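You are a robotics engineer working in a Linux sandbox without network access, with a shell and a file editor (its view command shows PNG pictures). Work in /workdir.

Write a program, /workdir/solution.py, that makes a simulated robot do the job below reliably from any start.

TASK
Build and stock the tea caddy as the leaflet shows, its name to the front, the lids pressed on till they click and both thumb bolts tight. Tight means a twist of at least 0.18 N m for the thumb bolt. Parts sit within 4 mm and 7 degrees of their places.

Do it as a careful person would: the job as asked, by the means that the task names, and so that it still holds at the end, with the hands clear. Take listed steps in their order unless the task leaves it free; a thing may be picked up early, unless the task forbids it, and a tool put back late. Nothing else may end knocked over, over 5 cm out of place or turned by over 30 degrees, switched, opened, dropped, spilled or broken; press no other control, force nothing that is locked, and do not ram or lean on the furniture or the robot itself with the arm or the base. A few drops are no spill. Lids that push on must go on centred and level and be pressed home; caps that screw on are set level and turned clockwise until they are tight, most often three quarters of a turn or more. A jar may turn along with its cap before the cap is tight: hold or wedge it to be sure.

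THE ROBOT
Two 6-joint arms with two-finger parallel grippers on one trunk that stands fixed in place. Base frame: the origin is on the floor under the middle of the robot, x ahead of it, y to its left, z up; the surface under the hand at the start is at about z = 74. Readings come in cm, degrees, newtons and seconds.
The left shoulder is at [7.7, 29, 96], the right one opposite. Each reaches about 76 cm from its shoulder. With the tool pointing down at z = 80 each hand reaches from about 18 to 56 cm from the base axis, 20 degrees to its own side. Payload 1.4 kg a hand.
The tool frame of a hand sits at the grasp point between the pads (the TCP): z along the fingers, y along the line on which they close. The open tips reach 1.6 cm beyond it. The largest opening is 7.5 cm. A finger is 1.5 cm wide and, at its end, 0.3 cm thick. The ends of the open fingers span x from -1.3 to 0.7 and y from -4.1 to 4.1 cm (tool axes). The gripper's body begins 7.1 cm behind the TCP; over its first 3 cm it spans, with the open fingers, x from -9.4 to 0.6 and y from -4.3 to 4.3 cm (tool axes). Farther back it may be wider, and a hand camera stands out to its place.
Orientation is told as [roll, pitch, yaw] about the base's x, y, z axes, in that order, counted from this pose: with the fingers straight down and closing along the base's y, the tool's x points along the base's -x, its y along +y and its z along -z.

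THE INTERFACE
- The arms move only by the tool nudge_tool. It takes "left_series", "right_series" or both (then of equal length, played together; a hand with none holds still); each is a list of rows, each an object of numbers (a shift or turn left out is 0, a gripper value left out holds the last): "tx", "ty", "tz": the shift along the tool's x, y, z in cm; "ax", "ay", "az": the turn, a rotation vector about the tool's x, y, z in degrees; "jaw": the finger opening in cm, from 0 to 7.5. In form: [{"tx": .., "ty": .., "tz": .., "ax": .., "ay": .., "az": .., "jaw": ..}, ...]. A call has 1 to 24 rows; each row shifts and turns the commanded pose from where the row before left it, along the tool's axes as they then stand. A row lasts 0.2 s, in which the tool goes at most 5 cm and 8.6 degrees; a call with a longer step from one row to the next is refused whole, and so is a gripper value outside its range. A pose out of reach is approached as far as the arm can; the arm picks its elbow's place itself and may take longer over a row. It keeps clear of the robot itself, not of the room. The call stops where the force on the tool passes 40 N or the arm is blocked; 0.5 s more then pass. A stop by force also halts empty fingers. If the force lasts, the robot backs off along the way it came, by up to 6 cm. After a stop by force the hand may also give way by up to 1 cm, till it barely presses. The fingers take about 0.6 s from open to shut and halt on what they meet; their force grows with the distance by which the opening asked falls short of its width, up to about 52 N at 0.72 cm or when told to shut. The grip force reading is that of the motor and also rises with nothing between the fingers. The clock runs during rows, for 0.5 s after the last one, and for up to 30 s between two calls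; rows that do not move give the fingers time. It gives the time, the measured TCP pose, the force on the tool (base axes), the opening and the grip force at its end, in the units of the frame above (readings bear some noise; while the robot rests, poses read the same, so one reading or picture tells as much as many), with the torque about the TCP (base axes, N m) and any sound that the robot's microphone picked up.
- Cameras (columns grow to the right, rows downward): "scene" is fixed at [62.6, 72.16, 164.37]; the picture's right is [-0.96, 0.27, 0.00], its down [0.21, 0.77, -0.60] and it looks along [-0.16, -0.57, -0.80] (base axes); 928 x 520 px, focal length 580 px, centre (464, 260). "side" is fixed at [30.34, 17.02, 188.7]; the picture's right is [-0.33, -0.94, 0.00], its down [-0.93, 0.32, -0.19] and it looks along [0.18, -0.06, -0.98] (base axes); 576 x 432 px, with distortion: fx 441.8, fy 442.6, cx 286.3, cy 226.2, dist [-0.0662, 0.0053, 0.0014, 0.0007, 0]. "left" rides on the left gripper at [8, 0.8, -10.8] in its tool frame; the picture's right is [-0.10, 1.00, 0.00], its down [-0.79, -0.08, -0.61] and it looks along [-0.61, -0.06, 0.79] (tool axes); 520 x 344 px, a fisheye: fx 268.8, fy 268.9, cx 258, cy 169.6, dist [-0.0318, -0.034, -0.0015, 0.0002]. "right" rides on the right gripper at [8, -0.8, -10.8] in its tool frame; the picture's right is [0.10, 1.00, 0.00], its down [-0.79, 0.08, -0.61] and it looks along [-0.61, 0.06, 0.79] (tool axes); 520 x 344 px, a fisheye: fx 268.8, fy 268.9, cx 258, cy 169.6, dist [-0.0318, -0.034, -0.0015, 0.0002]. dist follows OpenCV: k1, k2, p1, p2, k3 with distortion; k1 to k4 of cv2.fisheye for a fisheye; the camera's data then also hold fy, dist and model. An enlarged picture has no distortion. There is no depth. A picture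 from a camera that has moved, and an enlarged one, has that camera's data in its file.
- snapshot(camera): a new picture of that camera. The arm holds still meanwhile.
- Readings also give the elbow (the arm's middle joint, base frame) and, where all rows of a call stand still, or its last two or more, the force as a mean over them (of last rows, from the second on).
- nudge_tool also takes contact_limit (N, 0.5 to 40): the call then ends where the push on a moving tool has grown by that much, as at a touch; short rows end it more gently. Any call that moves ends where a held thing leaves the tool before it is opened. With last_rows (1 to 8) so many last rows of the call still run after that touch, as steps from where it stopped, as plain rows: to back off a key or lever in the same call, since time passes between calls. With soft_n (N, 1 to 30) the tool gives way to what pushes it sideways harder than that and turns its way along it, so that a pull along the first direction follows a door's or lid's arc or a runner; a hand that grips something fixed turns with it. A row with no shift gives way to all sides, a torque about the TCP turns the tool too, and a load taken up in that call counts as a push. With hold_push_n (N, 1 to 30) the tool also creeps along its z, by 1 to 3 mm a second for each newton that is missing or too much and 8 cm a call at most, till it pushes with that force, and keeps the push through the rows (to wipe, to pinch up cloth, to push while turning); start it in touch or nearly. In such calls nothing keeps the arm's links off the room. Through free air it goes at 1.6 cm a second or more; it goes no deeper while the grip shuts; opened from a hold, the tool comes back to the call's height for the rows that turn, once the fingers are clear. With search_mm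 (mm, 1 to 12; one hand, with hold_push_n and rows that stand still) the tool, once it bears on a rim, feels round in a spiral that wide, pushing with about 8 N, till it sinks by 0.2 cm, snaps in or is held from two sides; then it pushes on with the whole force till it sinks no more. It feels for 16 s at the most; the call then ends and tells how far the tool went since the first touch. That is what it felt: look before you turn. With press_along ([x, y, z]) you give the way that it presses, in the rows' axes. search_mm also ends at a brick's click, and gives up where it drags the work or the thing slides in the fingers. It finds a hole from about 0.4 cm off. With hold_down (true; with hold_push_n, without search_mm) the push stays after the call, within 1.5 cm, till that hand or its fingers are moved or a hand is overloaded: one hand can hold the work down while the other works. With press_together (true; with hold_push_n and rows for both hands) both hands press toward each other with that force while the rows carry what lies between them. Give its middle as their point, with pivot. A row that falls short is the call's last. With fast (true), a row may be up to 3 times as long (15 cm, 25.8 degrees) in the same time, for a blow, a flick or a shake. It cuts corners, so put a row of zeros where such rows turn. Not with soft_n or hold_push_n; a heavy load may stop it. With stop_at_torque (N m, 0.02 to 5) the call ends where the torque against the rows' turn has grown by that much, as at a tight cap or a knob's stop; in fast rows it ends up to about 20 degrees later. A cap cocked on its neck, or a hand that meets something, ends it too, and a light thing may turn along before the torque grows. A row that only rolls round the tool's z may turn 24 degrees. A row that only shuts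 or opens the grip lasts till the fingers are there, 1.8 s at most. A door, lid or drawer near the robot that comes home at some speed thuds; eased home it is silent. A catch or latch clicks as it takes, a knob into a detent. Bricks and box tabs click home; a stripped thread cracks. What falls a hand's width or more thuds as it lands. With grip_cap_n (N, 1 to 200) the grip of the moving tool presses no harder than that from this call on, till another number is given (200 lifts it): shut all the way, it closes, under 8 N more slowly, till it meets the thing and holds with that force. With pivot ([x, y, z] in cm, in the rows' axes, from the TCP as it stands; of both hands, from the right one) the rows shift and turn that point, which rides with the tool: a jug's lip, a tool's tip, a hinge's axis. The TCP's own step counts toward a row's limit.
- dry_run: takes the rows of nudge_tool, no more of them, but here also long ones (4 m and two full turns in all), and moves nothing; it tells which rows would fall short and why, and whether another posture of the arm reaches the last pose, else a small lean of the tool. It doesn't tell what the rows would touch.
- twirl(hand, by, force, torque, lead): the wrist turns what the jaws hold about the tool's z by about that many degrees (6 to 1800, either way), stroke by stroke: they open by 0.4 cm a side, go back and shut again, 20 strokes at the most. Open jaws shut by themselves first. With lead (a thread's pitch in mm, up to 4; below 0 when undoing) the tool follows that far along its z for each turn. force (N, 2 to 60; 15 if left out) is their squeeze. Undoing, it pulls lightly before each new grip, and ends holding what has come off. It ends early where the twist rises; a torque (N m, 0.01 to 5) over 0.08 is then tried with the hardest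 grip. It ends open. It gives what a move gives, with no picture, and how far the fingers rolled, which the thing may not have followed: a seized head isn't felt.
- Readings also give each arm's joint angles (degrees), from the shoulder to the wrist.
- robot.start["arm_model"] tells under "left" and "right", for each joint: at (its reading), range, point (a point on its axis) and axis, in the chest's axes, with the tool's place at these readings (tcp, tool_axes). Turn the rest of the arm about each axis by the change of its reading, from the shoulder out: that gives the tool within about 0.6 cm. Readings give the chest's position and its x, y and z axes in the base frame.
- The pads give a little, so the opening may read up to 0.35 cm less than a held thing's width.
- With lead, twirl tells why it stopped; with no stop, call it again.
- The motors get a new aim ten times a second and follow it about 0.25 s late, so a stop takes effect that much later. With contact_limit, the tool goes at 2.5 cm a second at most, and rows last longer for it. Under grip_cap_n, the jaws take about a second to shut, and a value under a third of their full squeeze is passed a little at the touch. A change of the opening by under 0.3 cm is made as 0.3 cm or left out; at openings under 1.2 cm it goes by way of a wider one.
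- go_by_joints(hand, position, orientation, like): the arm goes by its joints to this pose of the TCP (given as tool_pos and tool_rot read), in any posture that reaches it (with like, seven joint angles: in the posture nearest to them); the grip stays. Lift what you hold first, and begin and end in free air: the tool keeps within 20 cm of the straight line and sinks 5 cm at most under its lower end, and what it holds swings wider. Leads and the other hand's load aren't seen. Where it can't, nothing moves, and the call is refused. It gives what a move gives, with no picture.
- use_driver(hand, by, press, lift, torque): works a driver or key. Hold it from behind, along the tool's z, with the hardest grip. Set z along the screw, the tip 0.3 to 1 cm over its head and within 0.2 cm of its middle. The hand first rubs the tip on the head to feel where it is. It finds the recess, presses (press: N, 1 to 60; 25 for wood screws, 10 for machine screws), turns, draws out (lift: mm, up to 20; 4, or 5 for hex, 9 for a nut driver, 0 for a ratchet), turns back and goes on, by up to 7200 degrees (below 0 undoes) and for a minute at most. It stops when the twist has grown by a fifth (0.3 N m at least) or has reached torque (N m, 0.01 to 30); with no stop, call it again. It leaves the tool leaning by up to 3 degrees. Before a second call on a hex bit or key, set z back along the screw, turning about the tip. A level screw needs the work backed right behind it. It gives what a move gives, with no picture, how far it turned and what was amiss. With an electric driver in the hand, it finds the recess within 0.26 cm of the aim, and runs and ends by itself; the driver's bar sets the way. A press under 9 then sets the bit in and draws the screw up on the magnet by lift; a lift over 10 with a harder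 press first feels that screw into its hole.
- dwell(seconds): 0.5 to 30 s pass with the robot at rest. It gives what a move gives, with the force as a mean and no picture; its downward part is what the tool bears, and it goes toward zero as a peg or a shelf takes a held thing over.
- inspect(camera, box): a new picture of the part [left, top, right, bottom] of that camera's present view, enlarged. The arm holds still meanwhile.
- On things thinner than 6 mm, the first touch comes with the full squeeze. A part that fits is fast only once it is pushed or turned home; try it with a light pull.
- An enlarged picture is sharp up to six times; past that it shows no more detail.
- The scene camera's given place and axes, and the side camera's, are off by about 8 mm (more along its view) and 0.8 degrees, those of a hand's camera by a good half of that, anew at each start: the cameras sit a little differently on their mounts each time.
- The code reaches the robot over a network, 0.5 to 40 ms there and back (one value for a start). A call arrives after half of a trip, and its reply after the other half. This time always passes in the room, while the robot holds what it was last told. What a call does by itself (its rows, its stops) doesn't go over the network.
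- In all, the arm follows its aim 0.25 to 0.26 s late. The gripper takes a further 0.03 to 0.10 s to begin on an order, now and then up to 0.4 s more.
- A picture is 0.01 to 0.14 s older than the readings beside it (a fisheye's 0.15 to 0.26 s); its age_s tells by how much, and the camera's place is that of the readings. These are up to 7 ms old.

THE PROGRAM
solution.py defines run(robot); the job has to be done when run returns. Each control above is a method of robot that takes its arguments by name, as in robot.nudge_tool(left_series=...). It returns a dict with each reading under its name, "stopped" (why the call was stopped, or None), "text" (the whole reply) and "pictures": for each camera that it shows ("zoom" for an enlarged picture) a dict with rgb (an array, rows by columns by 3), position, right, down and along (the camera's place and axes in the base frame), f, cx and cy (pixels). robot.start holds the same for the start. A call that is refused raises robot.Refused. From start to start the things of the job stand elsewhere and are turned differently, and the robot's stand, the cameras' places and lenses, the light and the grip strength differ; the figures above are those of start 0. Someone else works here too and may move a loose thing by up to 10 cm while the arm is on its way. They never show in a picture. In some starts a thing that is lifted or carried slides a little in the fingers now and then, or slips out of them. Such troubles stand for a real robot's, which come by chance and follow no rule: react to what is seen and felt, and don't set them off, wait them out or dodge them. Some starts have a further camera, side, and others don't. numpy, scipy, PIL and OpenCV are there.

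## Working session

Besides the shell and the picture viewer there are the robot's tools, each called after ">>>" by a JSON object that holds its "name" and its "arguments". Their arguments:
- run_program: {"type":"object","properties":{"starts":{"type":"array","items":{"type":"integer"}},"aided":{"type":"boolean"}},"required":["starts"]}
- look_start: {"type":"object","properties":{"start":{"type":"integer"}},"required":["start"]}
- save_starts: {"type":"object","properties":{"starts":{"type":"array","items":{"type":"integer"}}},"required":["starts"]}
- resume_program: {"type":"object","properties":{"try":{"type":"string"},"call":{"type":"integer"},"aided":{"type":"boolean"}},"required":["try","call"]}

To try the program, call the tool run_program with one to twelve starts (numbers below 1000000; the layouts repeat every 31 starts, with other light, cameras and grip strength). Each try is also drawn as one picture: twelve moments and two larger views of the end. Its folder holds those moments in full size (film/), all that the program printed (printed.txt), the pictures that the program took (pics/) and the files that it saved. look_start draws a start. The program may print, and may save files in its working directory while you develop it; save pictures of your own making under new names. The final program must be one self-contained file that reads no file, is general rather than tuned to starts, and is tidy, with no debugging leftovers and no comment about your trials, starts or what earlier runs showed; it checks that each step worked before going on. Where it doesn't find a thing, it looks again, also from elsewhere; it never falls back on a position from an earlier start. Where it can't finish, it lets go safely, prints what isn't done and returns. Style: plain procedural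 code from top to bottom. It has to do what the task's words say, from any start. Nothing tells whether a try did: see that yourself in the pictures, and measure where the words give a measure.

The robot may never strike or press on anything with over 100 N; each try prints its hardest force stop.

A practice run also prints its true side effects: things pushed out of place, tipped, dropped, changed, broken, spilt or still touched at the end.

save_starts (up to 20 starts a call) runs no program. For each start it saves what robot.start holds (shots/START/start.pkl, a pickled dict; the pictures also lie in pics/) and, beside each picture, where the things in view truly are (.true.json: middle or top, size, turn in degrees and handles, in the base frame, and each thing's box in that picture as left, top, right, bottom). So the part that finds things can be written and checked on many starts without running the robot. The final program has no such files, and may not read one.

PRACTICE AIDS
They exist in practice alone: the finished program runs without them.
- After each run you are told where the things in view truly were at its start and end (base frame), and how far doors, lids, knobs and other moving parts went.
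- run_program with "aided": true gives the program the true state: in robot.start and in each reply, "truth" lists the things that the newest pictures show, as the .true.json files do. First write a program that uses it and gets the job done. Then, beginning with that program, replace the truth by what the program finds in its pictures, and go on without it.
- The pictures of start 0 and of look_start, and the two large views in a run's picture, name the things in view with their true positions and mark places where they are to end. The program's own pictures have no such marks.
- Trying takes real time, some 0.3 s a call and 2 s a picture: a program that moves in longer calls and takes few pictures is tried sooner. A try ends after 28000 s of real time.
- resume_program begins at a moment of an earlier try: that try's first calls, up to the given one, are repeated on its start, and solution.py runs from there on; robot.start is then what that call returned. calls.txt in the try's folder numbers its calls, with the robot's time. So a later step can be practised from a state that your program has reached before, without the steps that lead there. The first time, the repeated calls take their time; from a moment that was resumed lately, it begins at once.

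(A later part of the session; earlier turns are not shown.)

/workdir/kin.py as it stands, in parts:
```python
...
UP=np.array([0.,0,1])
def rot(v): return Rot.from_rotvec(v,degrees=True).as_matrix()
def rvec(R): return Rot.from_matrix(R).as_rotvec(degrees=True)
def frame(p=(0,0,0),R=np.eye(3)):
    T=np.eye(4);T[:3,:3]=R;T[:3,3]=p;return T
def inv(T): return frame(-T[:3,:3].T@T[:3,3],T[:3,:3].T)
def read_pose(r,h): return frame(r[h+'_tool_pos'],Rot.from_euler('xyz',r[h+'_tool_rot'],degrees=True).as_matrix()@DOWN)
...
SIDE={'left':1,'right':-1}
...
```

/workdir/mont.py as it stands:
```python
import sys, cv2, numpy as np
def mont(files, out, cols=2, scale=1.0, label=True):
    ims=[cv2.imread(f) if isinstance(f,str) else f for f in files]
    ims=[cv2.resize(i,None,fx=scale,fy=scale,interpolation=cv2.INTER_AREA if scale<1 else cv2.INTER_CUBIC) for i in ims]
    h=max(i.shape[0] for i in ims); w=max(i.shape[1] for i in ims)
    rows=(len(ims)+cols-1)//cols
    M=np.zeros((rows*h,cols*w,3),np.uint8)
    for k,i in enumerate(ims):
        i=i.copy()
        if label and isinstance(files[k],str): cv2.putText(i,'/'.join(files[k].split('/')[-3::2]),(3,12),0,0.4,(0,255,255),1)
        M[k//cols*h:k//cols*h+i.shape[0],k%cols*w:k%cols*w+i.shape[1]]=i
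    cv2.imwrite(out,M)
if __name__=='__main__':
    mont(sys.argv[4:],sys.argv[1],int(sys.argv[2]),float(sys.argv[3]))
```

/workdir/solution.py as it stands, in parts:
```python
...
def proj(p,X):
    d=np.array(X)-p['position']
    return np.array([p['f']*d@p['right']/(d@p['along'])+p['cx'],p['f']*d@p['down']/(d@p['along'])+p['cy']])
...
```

View /workdir/tmp/a.png

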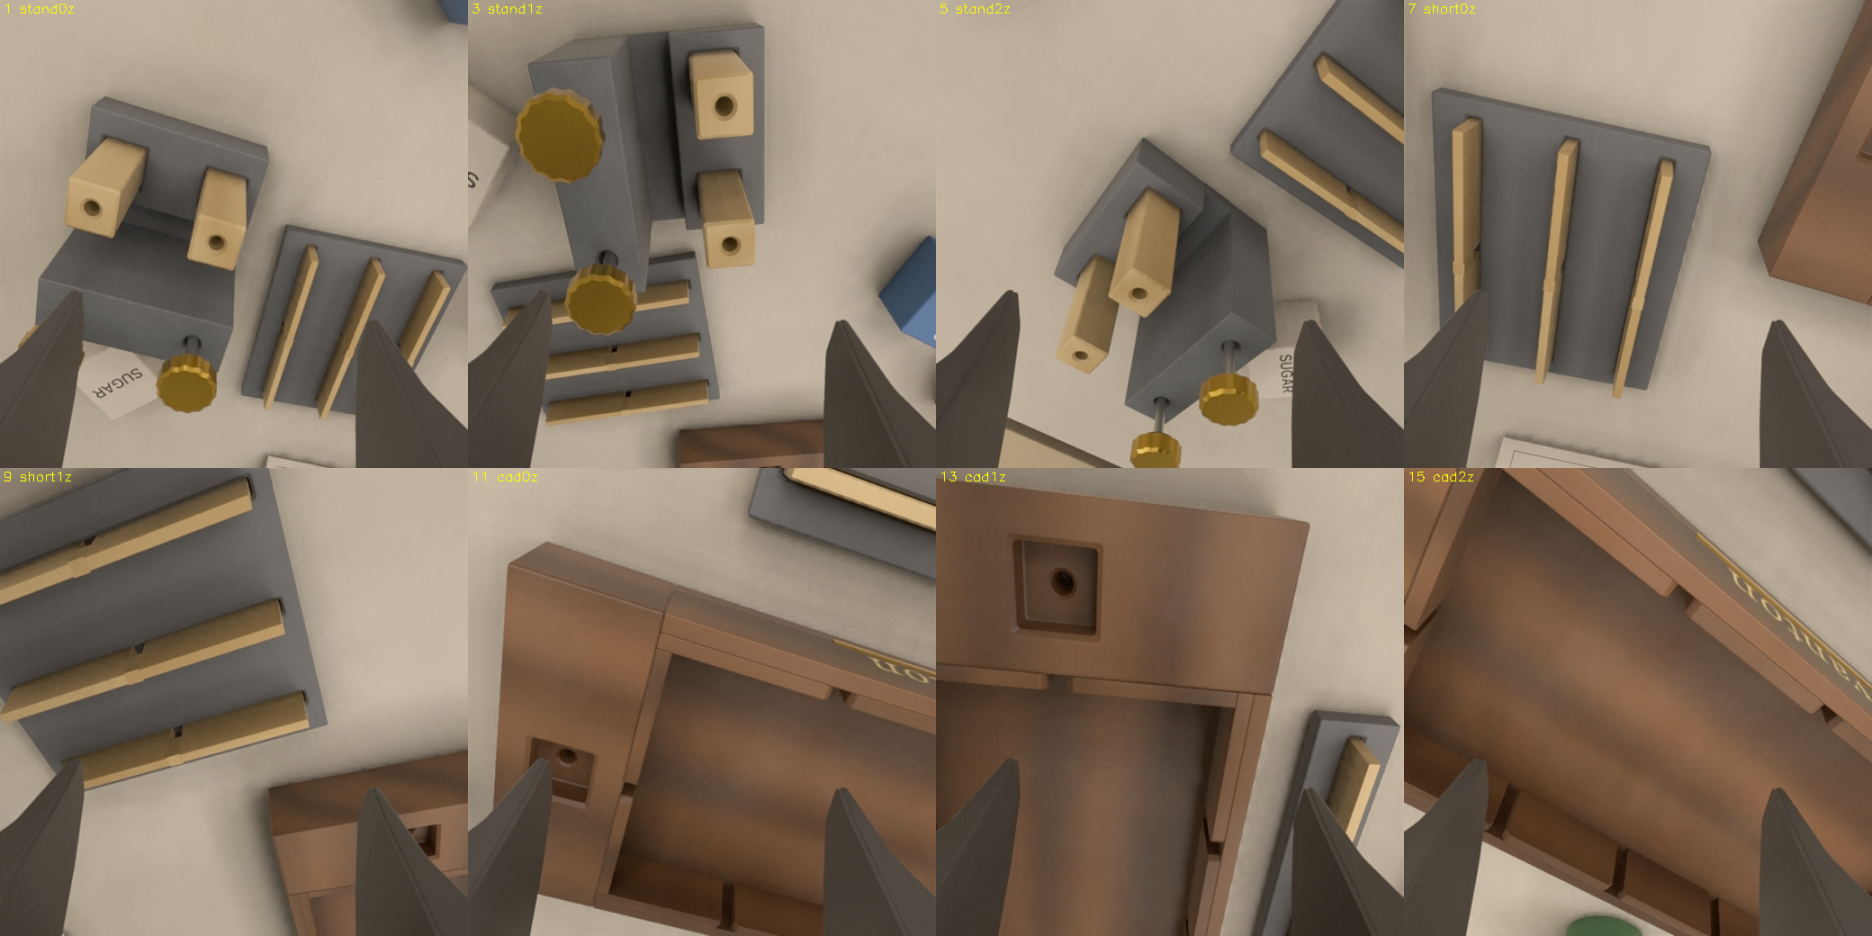

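View /workdir/tmp/b.png

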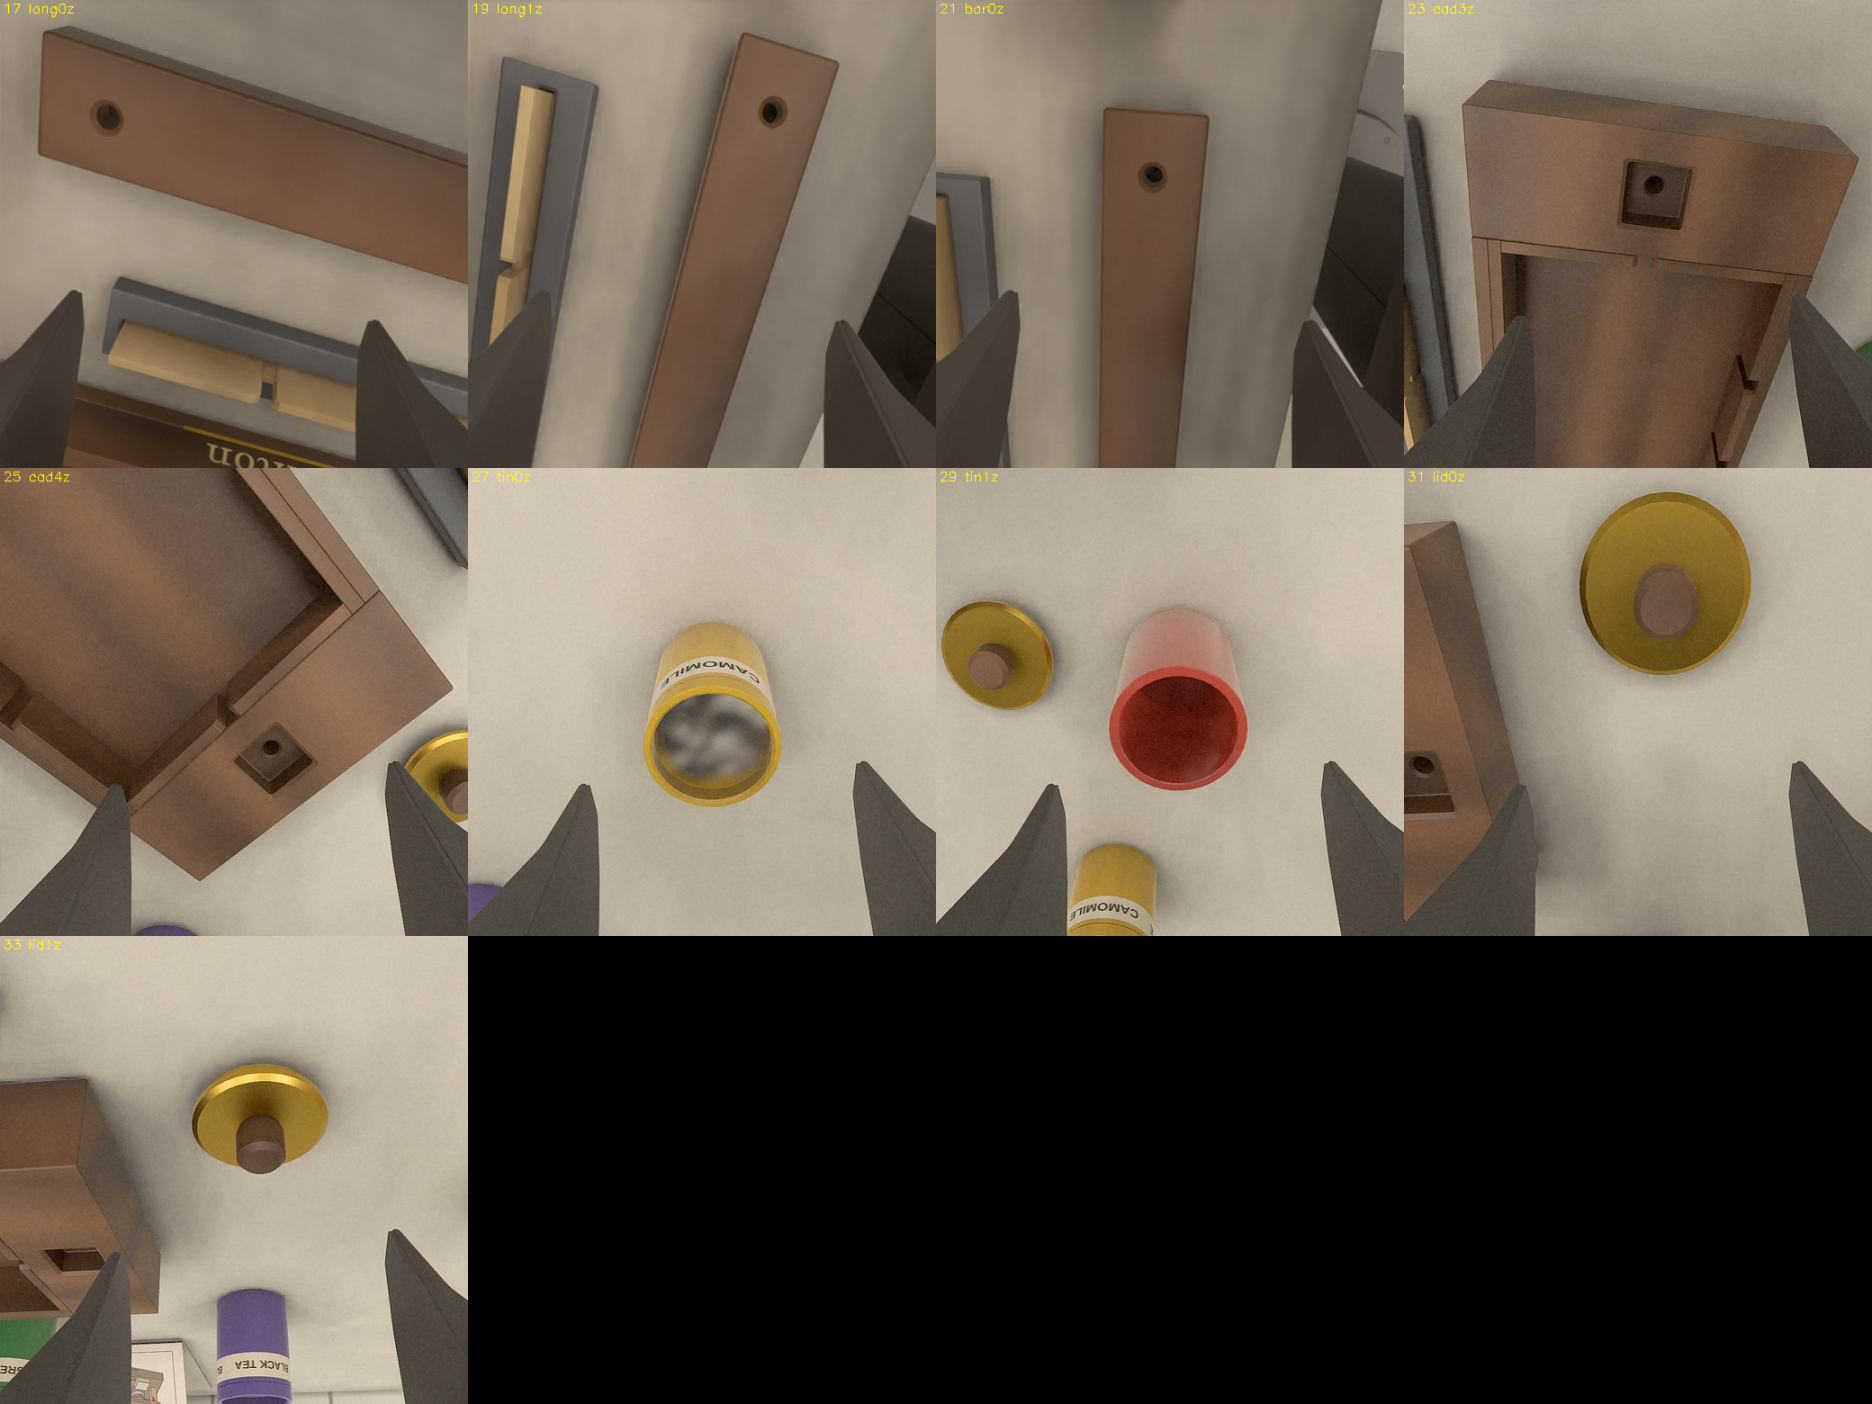

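```bash
cd /workdir; cat > vis.py <<'E'
import itertools
import cv2
import numpy as np
from scipy.spatial import ConvexHull
from kin import *
TABLE=74.0
COLOUR=dict(table=(1,1,1),walnut=(.50,.33,.26),beech=(1.05,.86,.58),slate=(.42,.46,.53),gold=(.75,.55,.08),steel=(.45,.45,.47),
  hole=(.12,.09,.08),finger=(.22,.23,.25),knob=(.45,.35,.33),label=(1.05,1.05,1),white=(1.15,1.17,1.2),brown=(.38,.23,.18),blue=(.2,.4,.85),orange=(1.1,.5,.16),
  purple=(.4,.3,.75),green=(.15,.45,.22),yellow=(1,.73,.22),red=(.85,.25,.25),unknown=(np.nan,)*3)
def unit(v): return v/np.maximum(np.linalg.norm(v,axis=-1,keepdims=True),1e-9)
def carry(T,P): return np.asarray(P,float)@T[:3,:3].T+T[:3,3]
def block(x0,x1,y0,y1,z0,z1,colour,edges=True):
    lo,hi=np.sort([[x0,x1],[y0,y1],[z0,z1]]).T
    c=np.array(list(itertools.product(*zip(lo,hi))))
    lines=[c[[i,i|b]] for i in range(8) for b in (1,2,4) if not i&b] if edges else []
    return dict(n=np.r_[np.eye(3),-np.eye(3)],d=np.r_[hi,-lo],r=0,colour=colour,top=colour,lines=lines,corners=c)
def drum(r,z0,z1,colour,top=None,x=0,y=0,edges=True):
    c=np.array(list(itertools.product((x-r,x+r),(y-r,y+r),(z0,z1))))
    return dict(n=np.array([UP,-UP]),d=np.array([z1,-z0]),r=r,at=np.array([x,y]),colour=colour,top=top or colour,lines=[],round=[(x,y,r,z0,z1)] if edges else [],corners=c)
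def wedge(points,colour,lines=()):
    points=np.array(points,float); e=np.unique(ConvexHull(points).equations.round(6),axis=0)
    return dict(n=e[:,:3],d=-e[:,3],r=0,colour=colour,top=colour,lines=[points[list(l)] for l in lines],corners=points)
def shape(solids):
    c=np.vstack([s['corners'] for s in solids]); lo,hi=c.min(0),c.max(0)
    return dict(solids=solids,lo=lo,hi=hi,lines=np.array([l for s in solids for l in s['lines']]).reshape(-1,2,3),round=[r for s in solids for r in s.get('round',[])])
def make_view(p):
    u,_,vt=np.linalg.svd(np.c_[p['right'],p['down'],p['along']])
    img=cv2.GaussianBlur(p['rgb'].astype(np.float32),(0,0),.7)
    flat=img[::4,::4].reshape(-1,3); lum=flat.sum(1); a,b=np.percentile(lum,[65,92])
    white=np.median(flat[(lum>=a)&(lum<=b)],0)+1
    return dict(img=img/white,rgb=p['rgb'],T=frame(p['position'],u@vt),f=np.array([p['f'],p.get('fy',p['f'])]),c=np.array([p['cx'],p['cy']])-.5,lens=p.get('model'),dist=p.get('dist'))
def project(view,P):
    Q=(np.asarray(P,float)-view['T'][:3,3])@view['T'][:3,:3]; k=view['dist']
    if view['lens']=='fisheye':
        r=np.maximum(np.hypot(Q[...,0],Q[...,1]),1e-9); t=np.minimum(np.arctan2(r,Q[...,2]),1.35); s=t*t
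        xy=Q[...,:2]*(t*(1+s*(k[0]+s*(k[1]+s*(k[2]+s*k[3]))))/r)[...,None]
    else:
        xy=Q[...,:2]/np.maximum(Q[...,2:],1e-3)
        if k is not None:
            x,y=xy[...,0],xy[...,1]; s=np.minimum(x*x+y*y,3); g=1+s*(k[0]+s*(k[1]+s*k[4]))
            xy=np.stack([x*g+2*k[2]*x*y+k[3]*(s+2*x*x),y*g+k[2]*(s+2*y*y)+2*k[3]*x*y],-1)
    return xy*view['f']+view['c']
def inside(view,uv,margin=3):
    h,w=view['img'].shape[:2]
    ok=(uv[...,0]>margin)&(uv[...,0]<w-1-margin)&(uv[...,1]>margin)&(uv[...,1]<h-1-margin)
    if view['lens']=='fisheye': ok&=np.linalg.norm(uv-view['c'],axis=-1)<250-margin
    return ok
def cast(scene,eye,rays):
    """Depth, shaded colour and owner of what each ray meets first."""
    depth=np.where(rays[:,2]<-1e-3,(TABLE-eye[2])/np.minimum(rays[:,2],-1e-3),1e4)
    colour=np.ones((len(rays),3)); owner=np.full(len(rays),-1)
    for number,thing in enumerate(scene):
        R=thing['T'][:3,:3]; o=(eye-thing['T'][:3,3])@R; m=thing['shape']
        d=rays@R; d[np.abs(d)<1e-9]=1e-9
        a,b=(m['lo']-1e-3-o)/d,(m['hi']+1e-3-o)/d
        near=np.flatnonzero(np.maximum(np.minimum(a,b).max(1),0)<np.maximum(a,b).min(1))
        if not len(near): continue
        d=d[near]
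        for s in m['solids']:
            along=s['n']@d.T; along[np.abs(along)<1e-9]=1e-9
            t=(s['d']-s['n']@o)[:,None]/along
            entries=np.where(along<0,t,-1e9); enter=entries.max(0); leave=np.where(along>0,t,1e9).min(0)
            side=np.full(len(d),-1e9)
            if s['r']:
                e=o[:2]-s['at']; aa=(d[:,:2]**2).sum(1); bb=d[:,:2]@e; root=bb*bb-aa*(e@e-s['r']**2)
                half=np.sqrt(np.maximum(root,0)); side=(-bb-half)/aa
                leave=np.where(root>0,np.minimum(leave,(-bb+half)/aa),-1e9)
            first=np.maximum(enter,side)
            hit=np.flatnonzero((first<leave)&(first>0)&(first<depth[near]))
            if not len(hit): continue
            normal=s['n'][entries[:,hit].argmax(0)]
            if s['r']:
                wall=side[hit]>enter[hit]
                normal[wall]=np.c_[(e+d[hit,:2]*side[hit,None])/s['r'],np.zeros(len(hit))][wall]
            paint=np.where(normal[:,2:]>.9,COLOUR[s['top']],COLOUR[s['colour']])
            k=near[hit]; depth[k]=first[hit]; owner[k]=number; colour[k]=paint*(.7+.3*normal@R[2])[:,None]
    return depth,colour,owner
def outline(m,eye,gap,like=None):
    """Points on a shape's edges, with their directions, in the shape's frame."""
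    like=like or m; P,D=[np.zeros((0,3))],[np.zeros((0,3))]
    lines=list(m['lines']); lengths=list(np.linalg.norm(like['lines'][:,1]-like['lines'][:,0],axis=1))
    for (x,y,r,z0,z1),other in zip(m['round'],like['round']):
        a=np.linspace(0,2*np.pi,int(np.clip(6.3*other[2]/gap,10,90)),endpoint=False); c,s=np.cos(a),np.sin(a)
        for z in (z0,z1):
            P.append(np.c_[x+r*c,y+r*s,z+0*a]); D.append(np.c_[-s,c,0*a])
        e=eye[:2]-(x,y); spread=np.arccos(min(1,r/max(np.linalg.norm(e),1e-6)))
        for a in np.arctan2(e[1],e[0])+np.array([-spread,spread]):
            lines.append([[x+r*np.cos(a),y+r*np.sin(a),z] for z in (z0,z1)]); lengths.append(other[4]-other[3])
    if lines:
        lines=np.array(lines); count=np.round(np.array(lengths)/gap+.2).astype(int); k=np.repeat(np.arange(len(count)),count)
        t=(np.arange(len(k))-np.repeat(np.cumsum(count)-count,count)+.5)/count[k]; d=lines[k,1]-lines[k,0]
        P.append(lines[k,0]+d*t[:,None]); D.append(unit(d))
    return np.vstack(P),np.vstack(D)
def edges(view,things,scene,pitch=6):
    """The edges of these things that the view should show, with the step of colour across each."""
    eye=view['T'][:3,3]; f=view['f'][0]; parts=[]
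    for k,thing in enumerate(things):
        o=carry(inv(thing['T']),eye); m=thing['shape']
        gap=pitch*max(np.linalg.norm(o-(m['lo']+m['hi'])/2),10)/f
        p,d=outline(m,o,gap); parts.append((p,carry(thing['T'],p),d@thing['T'][:3,:3].T,np.full(len(p),k),np.arange(len(p)),np.full(len(p),gap)))
    local,P,D,who,idx,gaps=[np.concatenate(x) for x in zip(*parts)]
    far=np.linalg.norm(P-eye,axis=1); ray=(P-eye)/far[:,None]; across=np.cross(ray,D); length=np.linalg.norm(across,axis=1)
    k=np.flatnonzero(inside(view,project(view,P))&(length>.25))
    k=k[cast(scene,eye,ray[k])[0]>far[k]-.05]
    across=unit(across[k])/f
    seen=cast(scene,eye,np.vstack([ray[k]+s*across for s in (-2.6,-.7,.7,2.6)]))[1].reshape(4,-1,3)
    step=seen[2]-seen[1]; contrast=np.linalg.norm(step,axis=1)
    clutter=np.linalg.norm(seen[0]-seen[1],axis=1)+np.linalg.norm(seen[3]-seen[2],axis=1)
    keep=(contrast>.07)&np.isfinite(clutter); k=k[keep]
    uv=project(view,P[k]); t=unit(project(view,P[k]+.01*D[k])-uv); n=t[:,::-1]*(1,-1)
    n*=np.sign((n*(project(view,eye+ray[k]+across[keep])-uv)).sum(1))[:,None]
    contrast=contrast[keep]
    return dict(local=local[k],who=who[k],idx=idx[k],gap=gaps[k],uv=uv,n=n,step=step[keep],weight=np.minimum(contrast/.5,1)*length[k]*np.where(clutter[keep]>.3*contrast,.35,1))
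def profiles(view,e,span):
    """How strongly the picture steps in the expected way, along each edge's normal."""
    s=np.arange(-span-1,span+2); t=e['n'][:,::-1]*(1,-1); total=0
    for side in (-1.7,0,1.7):
        uv=((e['uv']+side*t)[:,None]+s[:,None]*e['n'][:,None]).astype(np.float32)
        total=total+cv2.remap(view['img'],uv,None,cv2.INTER_LINEAR,borderMode=cv2.BORDER_REPLICATE)/3
    way=e['step']-.5*e['step'].mean(1,keepdims=True)
    return ((total[:,2:]-total[:,:-2])*way[:,None]).sum(2)/(way*e['step']).sum(1)[:,None]
def match(view,e,span):
    """Offset in pixels from each edge to the best fitting step in the picture, and how sure that is."""
    g=profiles(view,e,span+1); mid=g[:,1:-1]; s=np.arange(-span,span+1)
    score=np.where((mid>=g[:,:-2])&(mid>g[:,2:])&(mid>.08),np.minimum(mid,.6)*np.exp(-.5*(s/(.6*span+.5))**2),0)
    j=score.argmax(1); i=np.arange(len(j)); a,b,c=g[i,j],g[i,j+1],g[i,j+2]
    return s[j]+np.clip(.5*(a-c)/np.minimum(a-2*b+c,-1e-6),-.5,.5),(score[i,j]>0)*np.clip(b/.3,0,1)
def slope(view,P,n):
    uv=project(view,P)
    return np.stack([((project(view,P+.01*a)-uv)*n).sum(1)*100 for a in np.eye(3)],1)
def draw(view,e,off=None,sure=None,scale=2):
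    im=cv2.resize((255*(view['rgb'][...,::-1]/255.)**.7).astype(np.uint8),None,fx=scale,fy=scale,interpolation=cv2.INTER_CUBIC)
    for i,(u,n) in enumerate(zip(e['uv'],e['n'])):
        t=n[::-1]*(1,-1); col=(0,255,0) if off is None or (sure[i]>.3 and abs(off[i])<1) else (0,0,255)
        a,b=[tuple((((u+s*t+.5)*scale-.5)*16).astype(int)) for s in (-1.5,1.5)]
        cv2.line(im,a,b,col,1,cv2.LINE_AA,4)
    return im
E
cat > models.py <<'E'
from vis import *
PAR=dict(a1=11.9,a2=11.4,b1=6.1,b2=5.6,floor=.6,le=3.4,ls=3.9,slot=.35,pitch=5.8,sx=14.3,sh=1.2,sd=2.8,hr=.4,
 lr_x=12.6,lr_y=1.6,lr_h=1.2,sr_x=6.0,sr_y=6.8,sr_h=1.2,notch=.35,nz=1.4,
 st_x=5.0,st_y0=-2.0,st_y1=2.0,st_h=2.4,st_b=.4,st_y2=4,st_y3=7,st_h2=10,st_x2=5.0,bx=4,by=5.5,bz=13,br=1.5,bh=1.0,bs=.3,ph=.45,
 barh=14.3,barr=.45,lidr=2.55,lidz0=.6,lidz1=1.0,knobr=.85,knobz=2.6,plug=2.2,lab0=4.4,lab1=6,tin_in=2.25,bk_in=2.2)
def build(p):
    g=type('o',(),p); M={}
    s=[block(-g.a1,g.a1,-g.b1,g.b1,0,g.floor,'walnut',False)]
    for k in (-1,1):
        s+=[block(-g.a1,g.a1,k*g.b1,k*6.65,0,4,'walnut'),
            block(k*g.a1,k*(g.sx-g.sh),-6.65,6.65,0,4,'walnut'),block(k*(g.sx+g.sh),k*16.5,-6.65,6.65,0,4,'walnut'),
            block(k*(g.sx-g.sh),k*(g.sx+g.sh),-g.sh,g.sh,0,g.sd,'walnut'),drum(g.hr,g.sd,g.sd+.01,'hole',x=k*g.sx)]
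        for j in (-1,1):
            s+=[block(k*(g.sx-g.sh),k*(g.sx+g.sh),j*g.sh,j*6.65,0,4,'walnut'),block(k*g.a2,k*g.a1,j*g.slot,j*g.b1,g.floor,g.le,'walnut'),
                block(k*g.slot,k*(g.pitch-g.slot),j*g.b2,j*g.b1,g.floor,g.ls,'walnut'),block(k*(g.pitch+g.slot),k*g.a1,j*g.b2,j*g.b1,g.floor,g.ls,'walnut')]
    M['caddy']=shape(s)
    M['long']=shape([block(-11.8,11.8,-.25,.25,0,g.nz,'beech')]+[block(k*a,k*b,-.25,.25,g.nz,2.8,'beech') for k in(-1,1) for a,b in((g.notch,g.pitch-g.notch),(g.pitch+g.notch,11.8))])
    M['short']=shape([block(-.25,.25,-6,6,2.8-g.nz,2.8,'beech')]+[block(-.25,.25,k*g.notch,k*6,0,2.8-g.nz,'beech') for k in(-1,1)])
    M['long rack']=shape([block(-g.lr_x,g.lr_x,-g.lr_y,g.lr_y,0,g.lr_h,'slate')])
    M['short rack']=shape([block(-g.sr_x,g.sr_x,-g.sr_y,g.sr_y,0,g.sr_h,'slate')])
    M['stand']=shape([block(-g.st_x,g.st_x,g.st_y0,g.st_y1,0,g.st_h,'slate'),block(-g.st_x,g.st_x,g.st_y1,g.st_y2,0,g.st_b,'slate'),block(-g.st_x2,g.st_x2,g.st_y2,g.st_y3,0,g.st_h2,'slate')])
    M['post']=shape([block(-1.1,1.1,-1.1,1.1,0,9.6,'beech'),drum(g.ph,9.6,9.61,'hole')])
    M['bolt']=shape([drum(g.br,0,g.bh,'gold'),drum(g.bs,-12,0,'steel')])
    M['bar']=shape([block(-16.2,16.2,-1.7,1.7,0,2,'walnut')]+[drum(g.barr,2,2.01,'hole',x=k*g.barh) for k in(-1,1)])
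    M['lid']=shape([drum(g.lidr,g.lidz0,g.lidz1,'gold'),drum(g.knobr,g.lidz1,g.knobz,'knob'),drum(g.plug,0,g.lidz0,'gold')])
    for c in ('white','brown','blue','orange'): M[c]=shape([block(-2.55,2.55,-2.55,2.55,0,4.6,c)])
    for c in ('purple','green','yellow'): M[c]=shape([drum(2.55,0,7.4,c),drum(2.56,g.lab0,g.lab1,'label'),drum(g.tin_in,7.4,7.41,'unknown',edges=False)])
    M['red']=shape([drum(2.55,0,7.4,'red'),drum(g.bk_in,7.4,7.41,'brown')])
    return M
NAMES={'tea caddy':'caddy','long divider':'long','short divider':'short','sugar carton':'white','coffee carton':'brown','creamer carton':'blue','cocoa carton':'orange','black tea tin':'purple','green tea tin':'green','camomile tin':'yellow','spoon beaker':'red','handle post':'post','handle bar':'bar'}
def from_truth(tr,M,p):
    out=[]
    def add(kind,T): out.append(dict(kind=kind,T=T,shape=M[kind]))
    for t in tr: add(NAMES[t['name']],frame([*t['centre'][:2],t['foot_top_z'][0]],rot([0,0,t['yaw']])))
    get=lambda k:[t['T'] for t in out if t['kind']==k]
    for k,r in(('long','long rack'),('short','short rack'),('post','stand')):
        T=get(k)[0].copy(); T[:3,3]=np.mean([x[:3,3] for x in get(k)],0); T[2,3]=74; add(r,T)
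    for k in(-1,1): add('bolt',T@frame([k*p['bx'],p['by'],p['bz']]))
    return out
def hand_mask(opening):
    s=[block(-10,1.2,-5.3,5.3,-13,-6.6,'unknown',False)]
    for k in(-1,1):
        a=opening/2
        s.append(wedge([(x,k*y,z) for z,xs,ys in((2.1,(-1.6,1.1),(a-.5,a+.8)),(-7,(-7.5,1.3),(a-.5,a+3.6))) for x in xs for y in ys],'unknown'))
    return shape(s)
E
cat > t1.py <<'E'
import pickle,time
from models import *
from mont import mont
P=pickle.load(open('runs/007_start15/pics.pkl','rb')); st=pickle.load(open('shots/15/start.pkl','rb'))
import json,glob
T={}
for f in sorted(glob.glob(f'shots/15/pics/*.true.json')):
    for t in json.load(open(f))['things']: T[(t['name'],tuple(t['centre']))]=t
M=build(PAR); things=from_truth(T.values(),M,PAR); ims=[]
for i in (0,2,4,14,38,39):
    p=P[i]; v=make_view(p); sc=list(things)
    if p['cam'] in SIDE: sc.append(dict(T=read_pose(p['read'],p['cam']),shape=hand_mask(7.5)))
    t0=time.time(); e=edges(v,things,sc); print(len(e['uv']),time.time()-t0); ims.append(draw(v,e,scale=1.2 if i<30 else .68))
mont(ims,'tmp/a.png',3)
E
python3 t1.py
```

```text
822 0.022105693817138672
589 0.01997232437133789
566 0.012960195541381836
952 0.02520442008972168
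1868 0.03987693786621094
1155 0.02199077606201172
```

View /workdir/tmp/a.png

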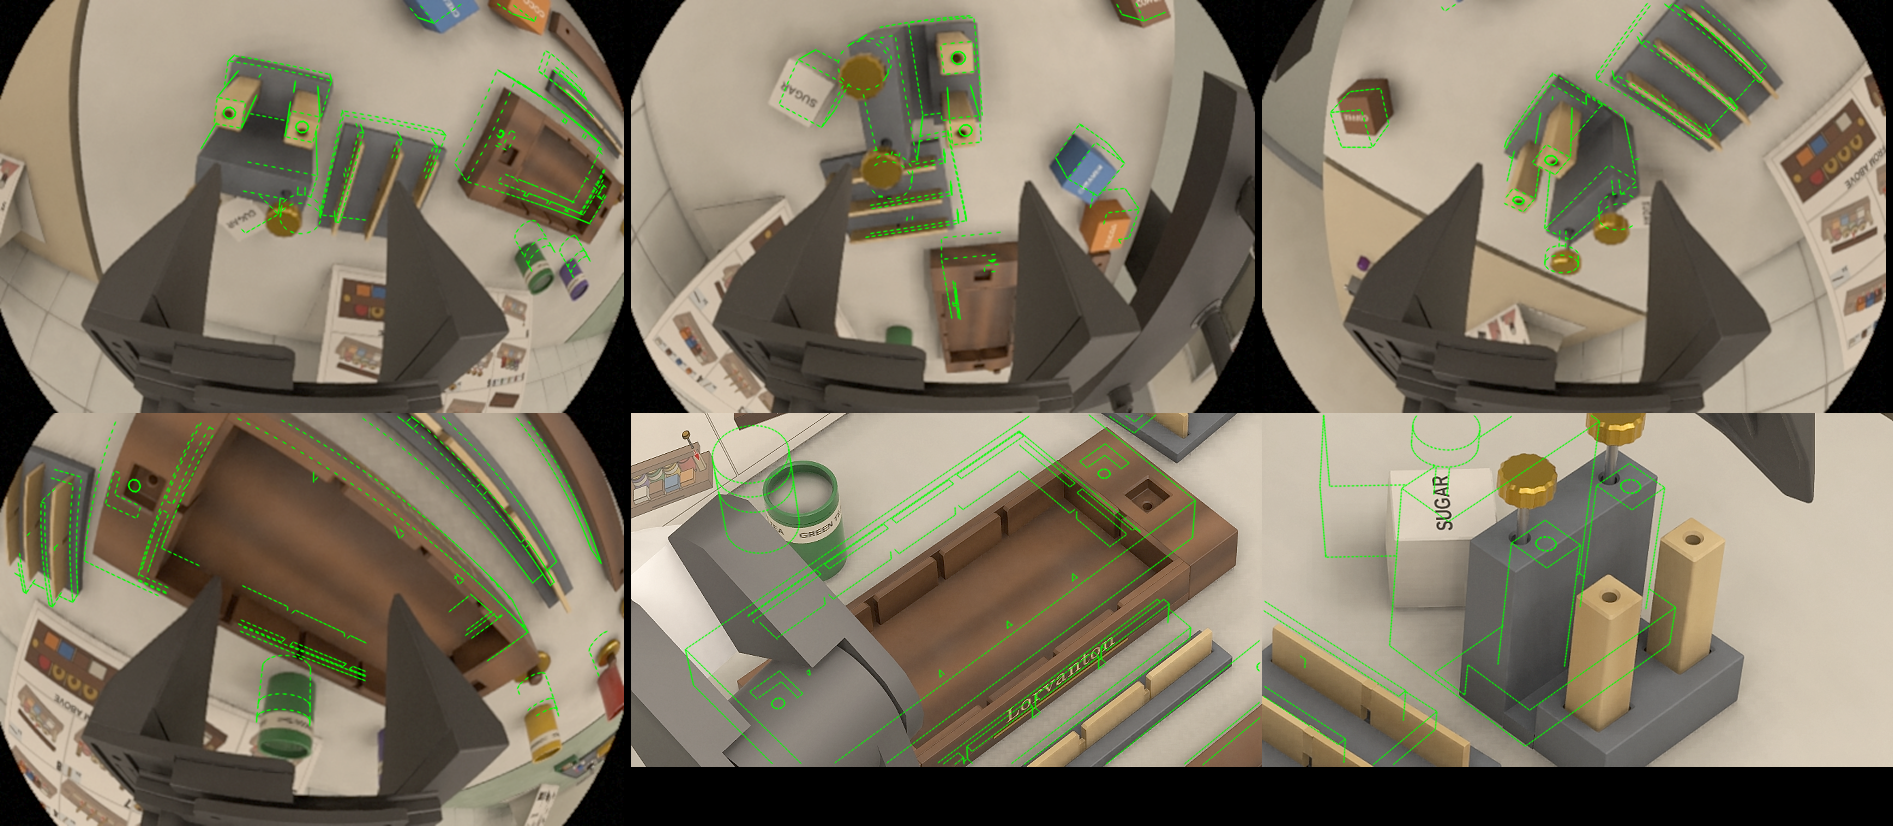

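```bash
cd /workdir; cat >> vis.py <<'E'
def twist(x,pivot):
    R=rot(x[3:]); return frame(pivot-R@pivot+x[:3],R)
def freedom(members,pivot,sigma,axes=np.eye(3)):
    """A way in which some things or views may move together: shifts in cm and turns in degrees about a pivot."""
    return dict(members=members,pivot=np.array(pivot,float),basis=np.kron(np.eye(2),axes)*sigma,x=np.zeros(6))
def displace(free,x):
    step=free['basis']@x; M=twist(step,free['pivot'])
    for m in free['members']: m['T']=M@m['T']
    free['pivot']=free['pivot']+step[:3]; free['x']=free['x']+x
def among(x,items): return any(x is y for y in items)
def placed(things,e):
    T=np.array([t['T'] for t in things])[e['who']]
    return np.einsum('nij,nj->ni',T[:,:3,:3],e['local'])+T[:,:3,3]
def system(view,things,e,frees,span):
    P=placed(things,e); r=e['off']-((project(view,P)-e['uv'])*e['n']).sum(1); g=slope(view,P,e['n'])
    noise=np.hypot(.5,.025*np.linalg.norm(g,axis=1))
    w=e['weight']*e['sure']/(2*noise)**2/(1+(r/np.maximum(noise*1.3,span/3))**2)**2
    J=np.zeros((len(P),6*len(frees)))
    for i,free in enumerate(frees):
        sign=np.array([among(t,free['members']) for t in things],float)[e['who']]-among(view,free['members'])
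        if sign.any(): J[:,6*i:6*i+6]=sign[:,None]*np.c_[g,np.cross(P-free['pivot'],g)*np.pi/180]@free['basis']
    return J,r,w,noise,g
def fit(jobs,frees,spans):
    """Moves the freedoms till the things' edges lie on those in the pictures. Jobs are (view, things, scene)."""
    for span in spans:
        found=[]
        for view,things,scene in jobs:
            e=edges(view,things,scene)
            if len(e['uv']): e['off'],e['sure']=match(view,e,span); found.append((view,things,e))
        for _ in range(3):
            H=np.eye(6*len(frees)); b=-np.concatenate([f['x'] for f in frees])
            for view,things,e in found:
                J,r,w,noise,_=system(view,things,e,frees,span); H+=J.T@(J*w[:,None]); b+=J.T@(w*r)
                e['good']=e['sure']*(np.abs(r)<2.2*noise); e['off2']=r
            for free,x in zip(frees,np.linalg.solve(H,b).reshape(-1,6)): displace(free,x)
    C=np.linalg.inv(H)
    for i,free in enumerate(frees): free['cov']=free['basis']@C[6*i:6*i+6,6*i:6*i+6]@free['basis'].T
    return found
def agreement(view,e,P,blur):
    """For each placing of the edge points P, how well the picture bears the edges out (0 to 1)."""
    if blur not in view:
        img=cv2.GaussianBlur(view['img'],(0,0),blur)
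        view[blur]=[cv2.Sobel(img,cv2.CV_32F,a,1-a)*(2.5*np.hypot(blur,1)/8) for a in (1,0)]
    uv=project(view,P).astype(np.float32); way=e['step']-.5*e['step'].mean(1,keepdims=True); way/=(way*e['step']).sum(1)[:,None]
    gx,gy=[np.einsum('snc,nc->sn',cv2.remap(g,uv,None,cv2.INTER_LINEAR),way.astype(np.float32)) for g in view[blur]]
    across=gx*e['n'][:,0]+gy*e['n'][:,1]; along=np.abs(gx*e['n'][:,1]-gy*e['n'][:,0])
    return np.clip((across-.7*along)/.6,0,1)@e['weight']/e['weight'].sum()
def thin(e,most):
    k=np.linspace(0,len(e['uv'])-1,min(most,len(e['uv']))).astype(int); return {a:b[k] for a,b in e.items()}
def seek(view,things,scene,free,grid,blur):
    """Tries a freedom at each point of a grid (in its sigmas) and leaves it at the best."""
    e=thin(edges(view,things,scene),250)
    if len(e['uv'])<8: return 0
    X=np.array(list(itertools.product(*grid)),float); S=X@free['basis'].T
    R=Rot.from_rotvec(S[:,3:],degrees=True).as_matrix(); P=placed(things,e)-free['pivot']
    P=(P-S[:,None,:3])@R if among(view,free['members']) else P@R.transpose(0,2,1)+S[:,None,:3]
    score=agreement(view,e,P+free['pivot'],blur)*(1-.015*((X+free['x'])**2).sum(1))
    displace(free,X[score.argmax()]); return score.max()
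E
cat > t2.py <<'E'
import pickle,time,json,glob,sys
from models import *
from mont import mont
np.set_printoptions(precision=2,suppress=True,linewidth=170)
def truth_of(s):
    T={}
    for f in sorted(glob.glob(f'shots/{s}/pics/*.true.json')):
        for t in json.load(open(f))['things']: T[(t['name'],tuple(t['centre']))]=t
    return list(T.values())
if __name__=='__main__':
  P=pickle.load(open('runs/007_start15/pics.pkl','rb'))[:35]+pickle.load(open('runs/006_start15/pics.pkl','rb'))[2:]
  M=build(PAR); things=from_truth(truth_of(15),M,PAR); ims=[]; out=[]
  sure=[t for t in things if t['kind'] not in('stand','bolt','long rack','short rack')]
  for i,p in enumerate(P):
    v=make_view(p); h=dict(T=read_pose(p['read'],p['cam']),shape=hand_mask(7.5)); T0=h['T'].copy(); V0=v['T'].copy()
    if not v['lens']:
        v['T']=out[-1][0]['T'].copy(); out.append((v,out[-1][1],p)); continue
    sc=things+[h]; f=freedom([v,h],T0[:3,3],[.6,.6,.6,3,3,3],T0[:3,:3])
    t0=time.time(); g=np.linspace(-2,2,11)
    s=seek(v,sure,sc,f,[[0],[0],[0],g,g,g],4)
    g=np.linspace(-1.2,1.2,5)
    s=seek(v,sure,sc,f,[g,g,g,[-.25,0,.25],[-.25,0,.25],[-.25,0,.25]],3)
    r=fit([(v,sure,sc)],[f],[10,7,5,3,3]); e=r[0][2]
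    print(i,p['tag'],'%.2f %.2f %d %.1fs'%(s,e['good']@e['weight']/e['weight'].sum(),len(e['uv']),time.time()-t0),h['T'][:3,3]-T0[:3,3],rvec(T0[:3,:3].T@h['T'][:3,:3]),ik(h['T'],p['cam'])-ik(T0,p['cam']))
    out.append((v,h,p))
    e=edges(v,things,sc); ims.append(draw(v,e,*match(v,e,3),scale=1.2))
  pickle.dump(out,open('tmp/views.pkl','wb'))
  mont(ims[:3]+ims[5:8],'tmp/a.png',3)
E
python3 t2.py
```

```text
0 stand0 0.69 0.86 604 0.3s [ 0.3   0.36 -0.64] [ 2.01  2.77 -2.3 ] [ 1.86  2.75 -2.36  1.7   2.72 -0.39]
2 stand1 0.68 0.74 378 0.2s [-0.04  0.49 -0.83] [-1.36  2.09 -2.46] [ 1.46  0.89  0.86 -0.2   1.95 -0.98]
4 stand2 0.69 0.92 326 0.2s [ 0.11 -0.2  -0.93] [ 3.39 -0.49 -2.82] [ 0.87  3.41 -2.69  2.05  2.31 -1.52]
6 short0 0.77 0.85 614 0.3s [ 0.52 -0.06 -0.77] [ 3.12  2.93 -2.35] [ 1.09  5.81 -8.07  5.33  3.   -1.15]
8 short1 0.68 0.83 477 0.2s [ 0.08  0.49 -0.89] [-0.46  3.48 -2.47] [ 1.83  2.54 -1.97  1.3   2.94 -0.88]
10 cad0 0.64 0.80 635 0.3s [ 0.67 -0.51 -0.77] [ 4.01  2.15 -2.32] [ 0.34  4.72 -5.74  4.46  3.   -1.91]
12 cad1 0.59 0.80 397 0.3s [ 0.45 -0.52 -0.8 ] [ 0.78  3.84 -2.35] [ 0.6   2.35 -1.18  0.63  3.47 -1.7 ]
14 cad2 0.62 0.79 859 0.4s [ 0.76 -0.48 -0.9 ] [ 3.53  3.54 -2.54] [ 0.28  5.33 -6.92  5.59  3.06 -2.07]
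16 long0 0.51 0.81 529 0.3s [ 1.01 -0.94 -1.09] [ 4.68  1.   -2.37] [-0.52  4.51 -3.82  2.9   3.16 -2.75]
18 long1 0.59 0.75 431 0.2s [ 1.1  -0.95 -1.  ] [ 1.68  3.28 -2.45] [-0.54  1.94  0.69 -0.99  3.36 -2.78]
20 bar0 0.59 0.82 340 0.2s [ 1.07 -0.92 -0.97] [ 1.93  3.04 -2.99] [-0.54  2.38  0.14 -0.7   3.14 -3.36]
22 cad3 0.74 0.84 437 0.3s [-0.86  0.48 -0.26] [ 1.33 -0.91 -2.25] [-0.74 -1.45  2.93 -1.08 -1.56  1.51]
24 cad4 0.73 0.77 542 0.3s [ 0.33 -0.6  -0.02] [-0.07  1.68 -1.76] [-0.08  1.53 -2.19  1.26 -1.57  1.67]
26 tin0 0.68 0.85 279 0.2s [-0.4  -0.95  0.28] [ 0.95 -0.2  -2.15] [ 0.6  -1.37  1.45 -0.13 -0.98  2.76]
28 tin1 0.64 0.77 410 0.2s [-0.16 -1.06  0.25] [ 1.15  0.21 -2.05] [ 0.96 -0.72  0.27  1.1  -0.99  3.01]
30 lid0 0.63 0.75 337 0.2s [-0.33 -0.51 -0.08] [ 1.74  0.28 -1.95] [-0.13 -0.46  1.09 -0.73 -1.76  1.82]
32 lid1 0.73 0.77 490 0.3s [-0.5  -0.58 -0.33] [ 1.28  0.63 -1.84] [ 0.37 -0.03  0.85 -0.56 -1.23  2.2 ]
34 jaw 0.64 0.78 474 0.2s [-0.1  -0.84 -0.04] [ 1.89  0.37 -1.72] [ 0.27  0.15 -0.02  0.48 -1.83  1.98]
35 left0 0.66 0.75 741 0.3s [-0.35 -0.55 -0.02] [ 1.05  1.02 -2.  ] [ 0.17  0.11  0.08  0.1  -1.44  2.16]
36 left2 0.71 0.77 740 0.3s [-0.5  -0.43 -0.27] [ 0.79  1.3  -1.83] [ 0.17  0.19  0.27  0.19 -1.35  2.1 ]
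37 left3 0.66 0.81 727 0.3s [-0.87 -0.33 -0.09] [ 1.24  0.27 -1.8 ] [ 0.34 -0.77  1.53 -0.32 -1.18  2.13]
38 left4 0.78 0.82 444 0.2s [ 0.01 -0.66  0.05] [ 0.69  1.53 -1.45] [ 0.1   0.74 -0.98  0.63 -1.63  1.54]
39 left5 0.72 0.81 541 0.3s [-0.94  0.51 -0.22] [ 1.16 -1.01 -2.26] [-0.68 -1.98  3.64 -1.47 -1.53  1.58]
40 left6 0.71 0.82 737 0.3s [-0.44 -0.64 -0.03] [ 0.93  1.22 -1.63] [ 0.33  0.36 -0.32  0.52 -1.43  1.96]
42 left7 0.62 0.73 763 0.3s [-0.92 -0.2  -0.43] [ 0.35  0.39 -1.72] [ 0.68 -0.51  1.82 -0.93 -0.09  2.35]
43 right0 0.59 0.75 679 0.3s [ 0.58 -0.47 -0.9 ] [ 4.23  0.89 -2.35] [ 0.58  3.85 -3.32  2.36  3.22 -1.7 ]
44 right2 0.61 0.75 743 0.3s [ 0.87 -0.64 -0.97] [ 4.1   1.5  -3.17] [-0.12  4.66 -4.52  3.35  2.66 -2.54]
45 right3 0.67 0.75 718 0.3s [ 0.42 -0.2  -0.79] [ 2.88  2.79 -2.64] [ 1.07  3.21 -2.84  1.83  3.37 -1.5 ]
46 right4 0.70 0.82 528 0.3s [ 0.36 -0.5  -1.  ] [ 4.01 -0.01 -2.78] [ 0.46  4.11 -3.8   2.74  2.61 -2.25]
47 right5 0.66 0.80 452 0.2s [ 0.3  -0.35 -0.77] [ 0.76  3.64 -2.42] [ 0.81  2.14 -1.05  0.68  3.27 -1.56]
48 right6 0.67 0.82 837 0.3s [ 0.48 -0.36 -0.93] [ 4.38  1.57 -2.7 ] [ 0.69  4.93 -6.01  4.55  3.09 -1.92]
50 right7 0.51 0.71 783 0.3s [ 0.94 -0.36 -1.29] [ 3.45  3.34 -2.84] [ 0.22  5.03 -6.21  5.    3.06 -2.25]
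```

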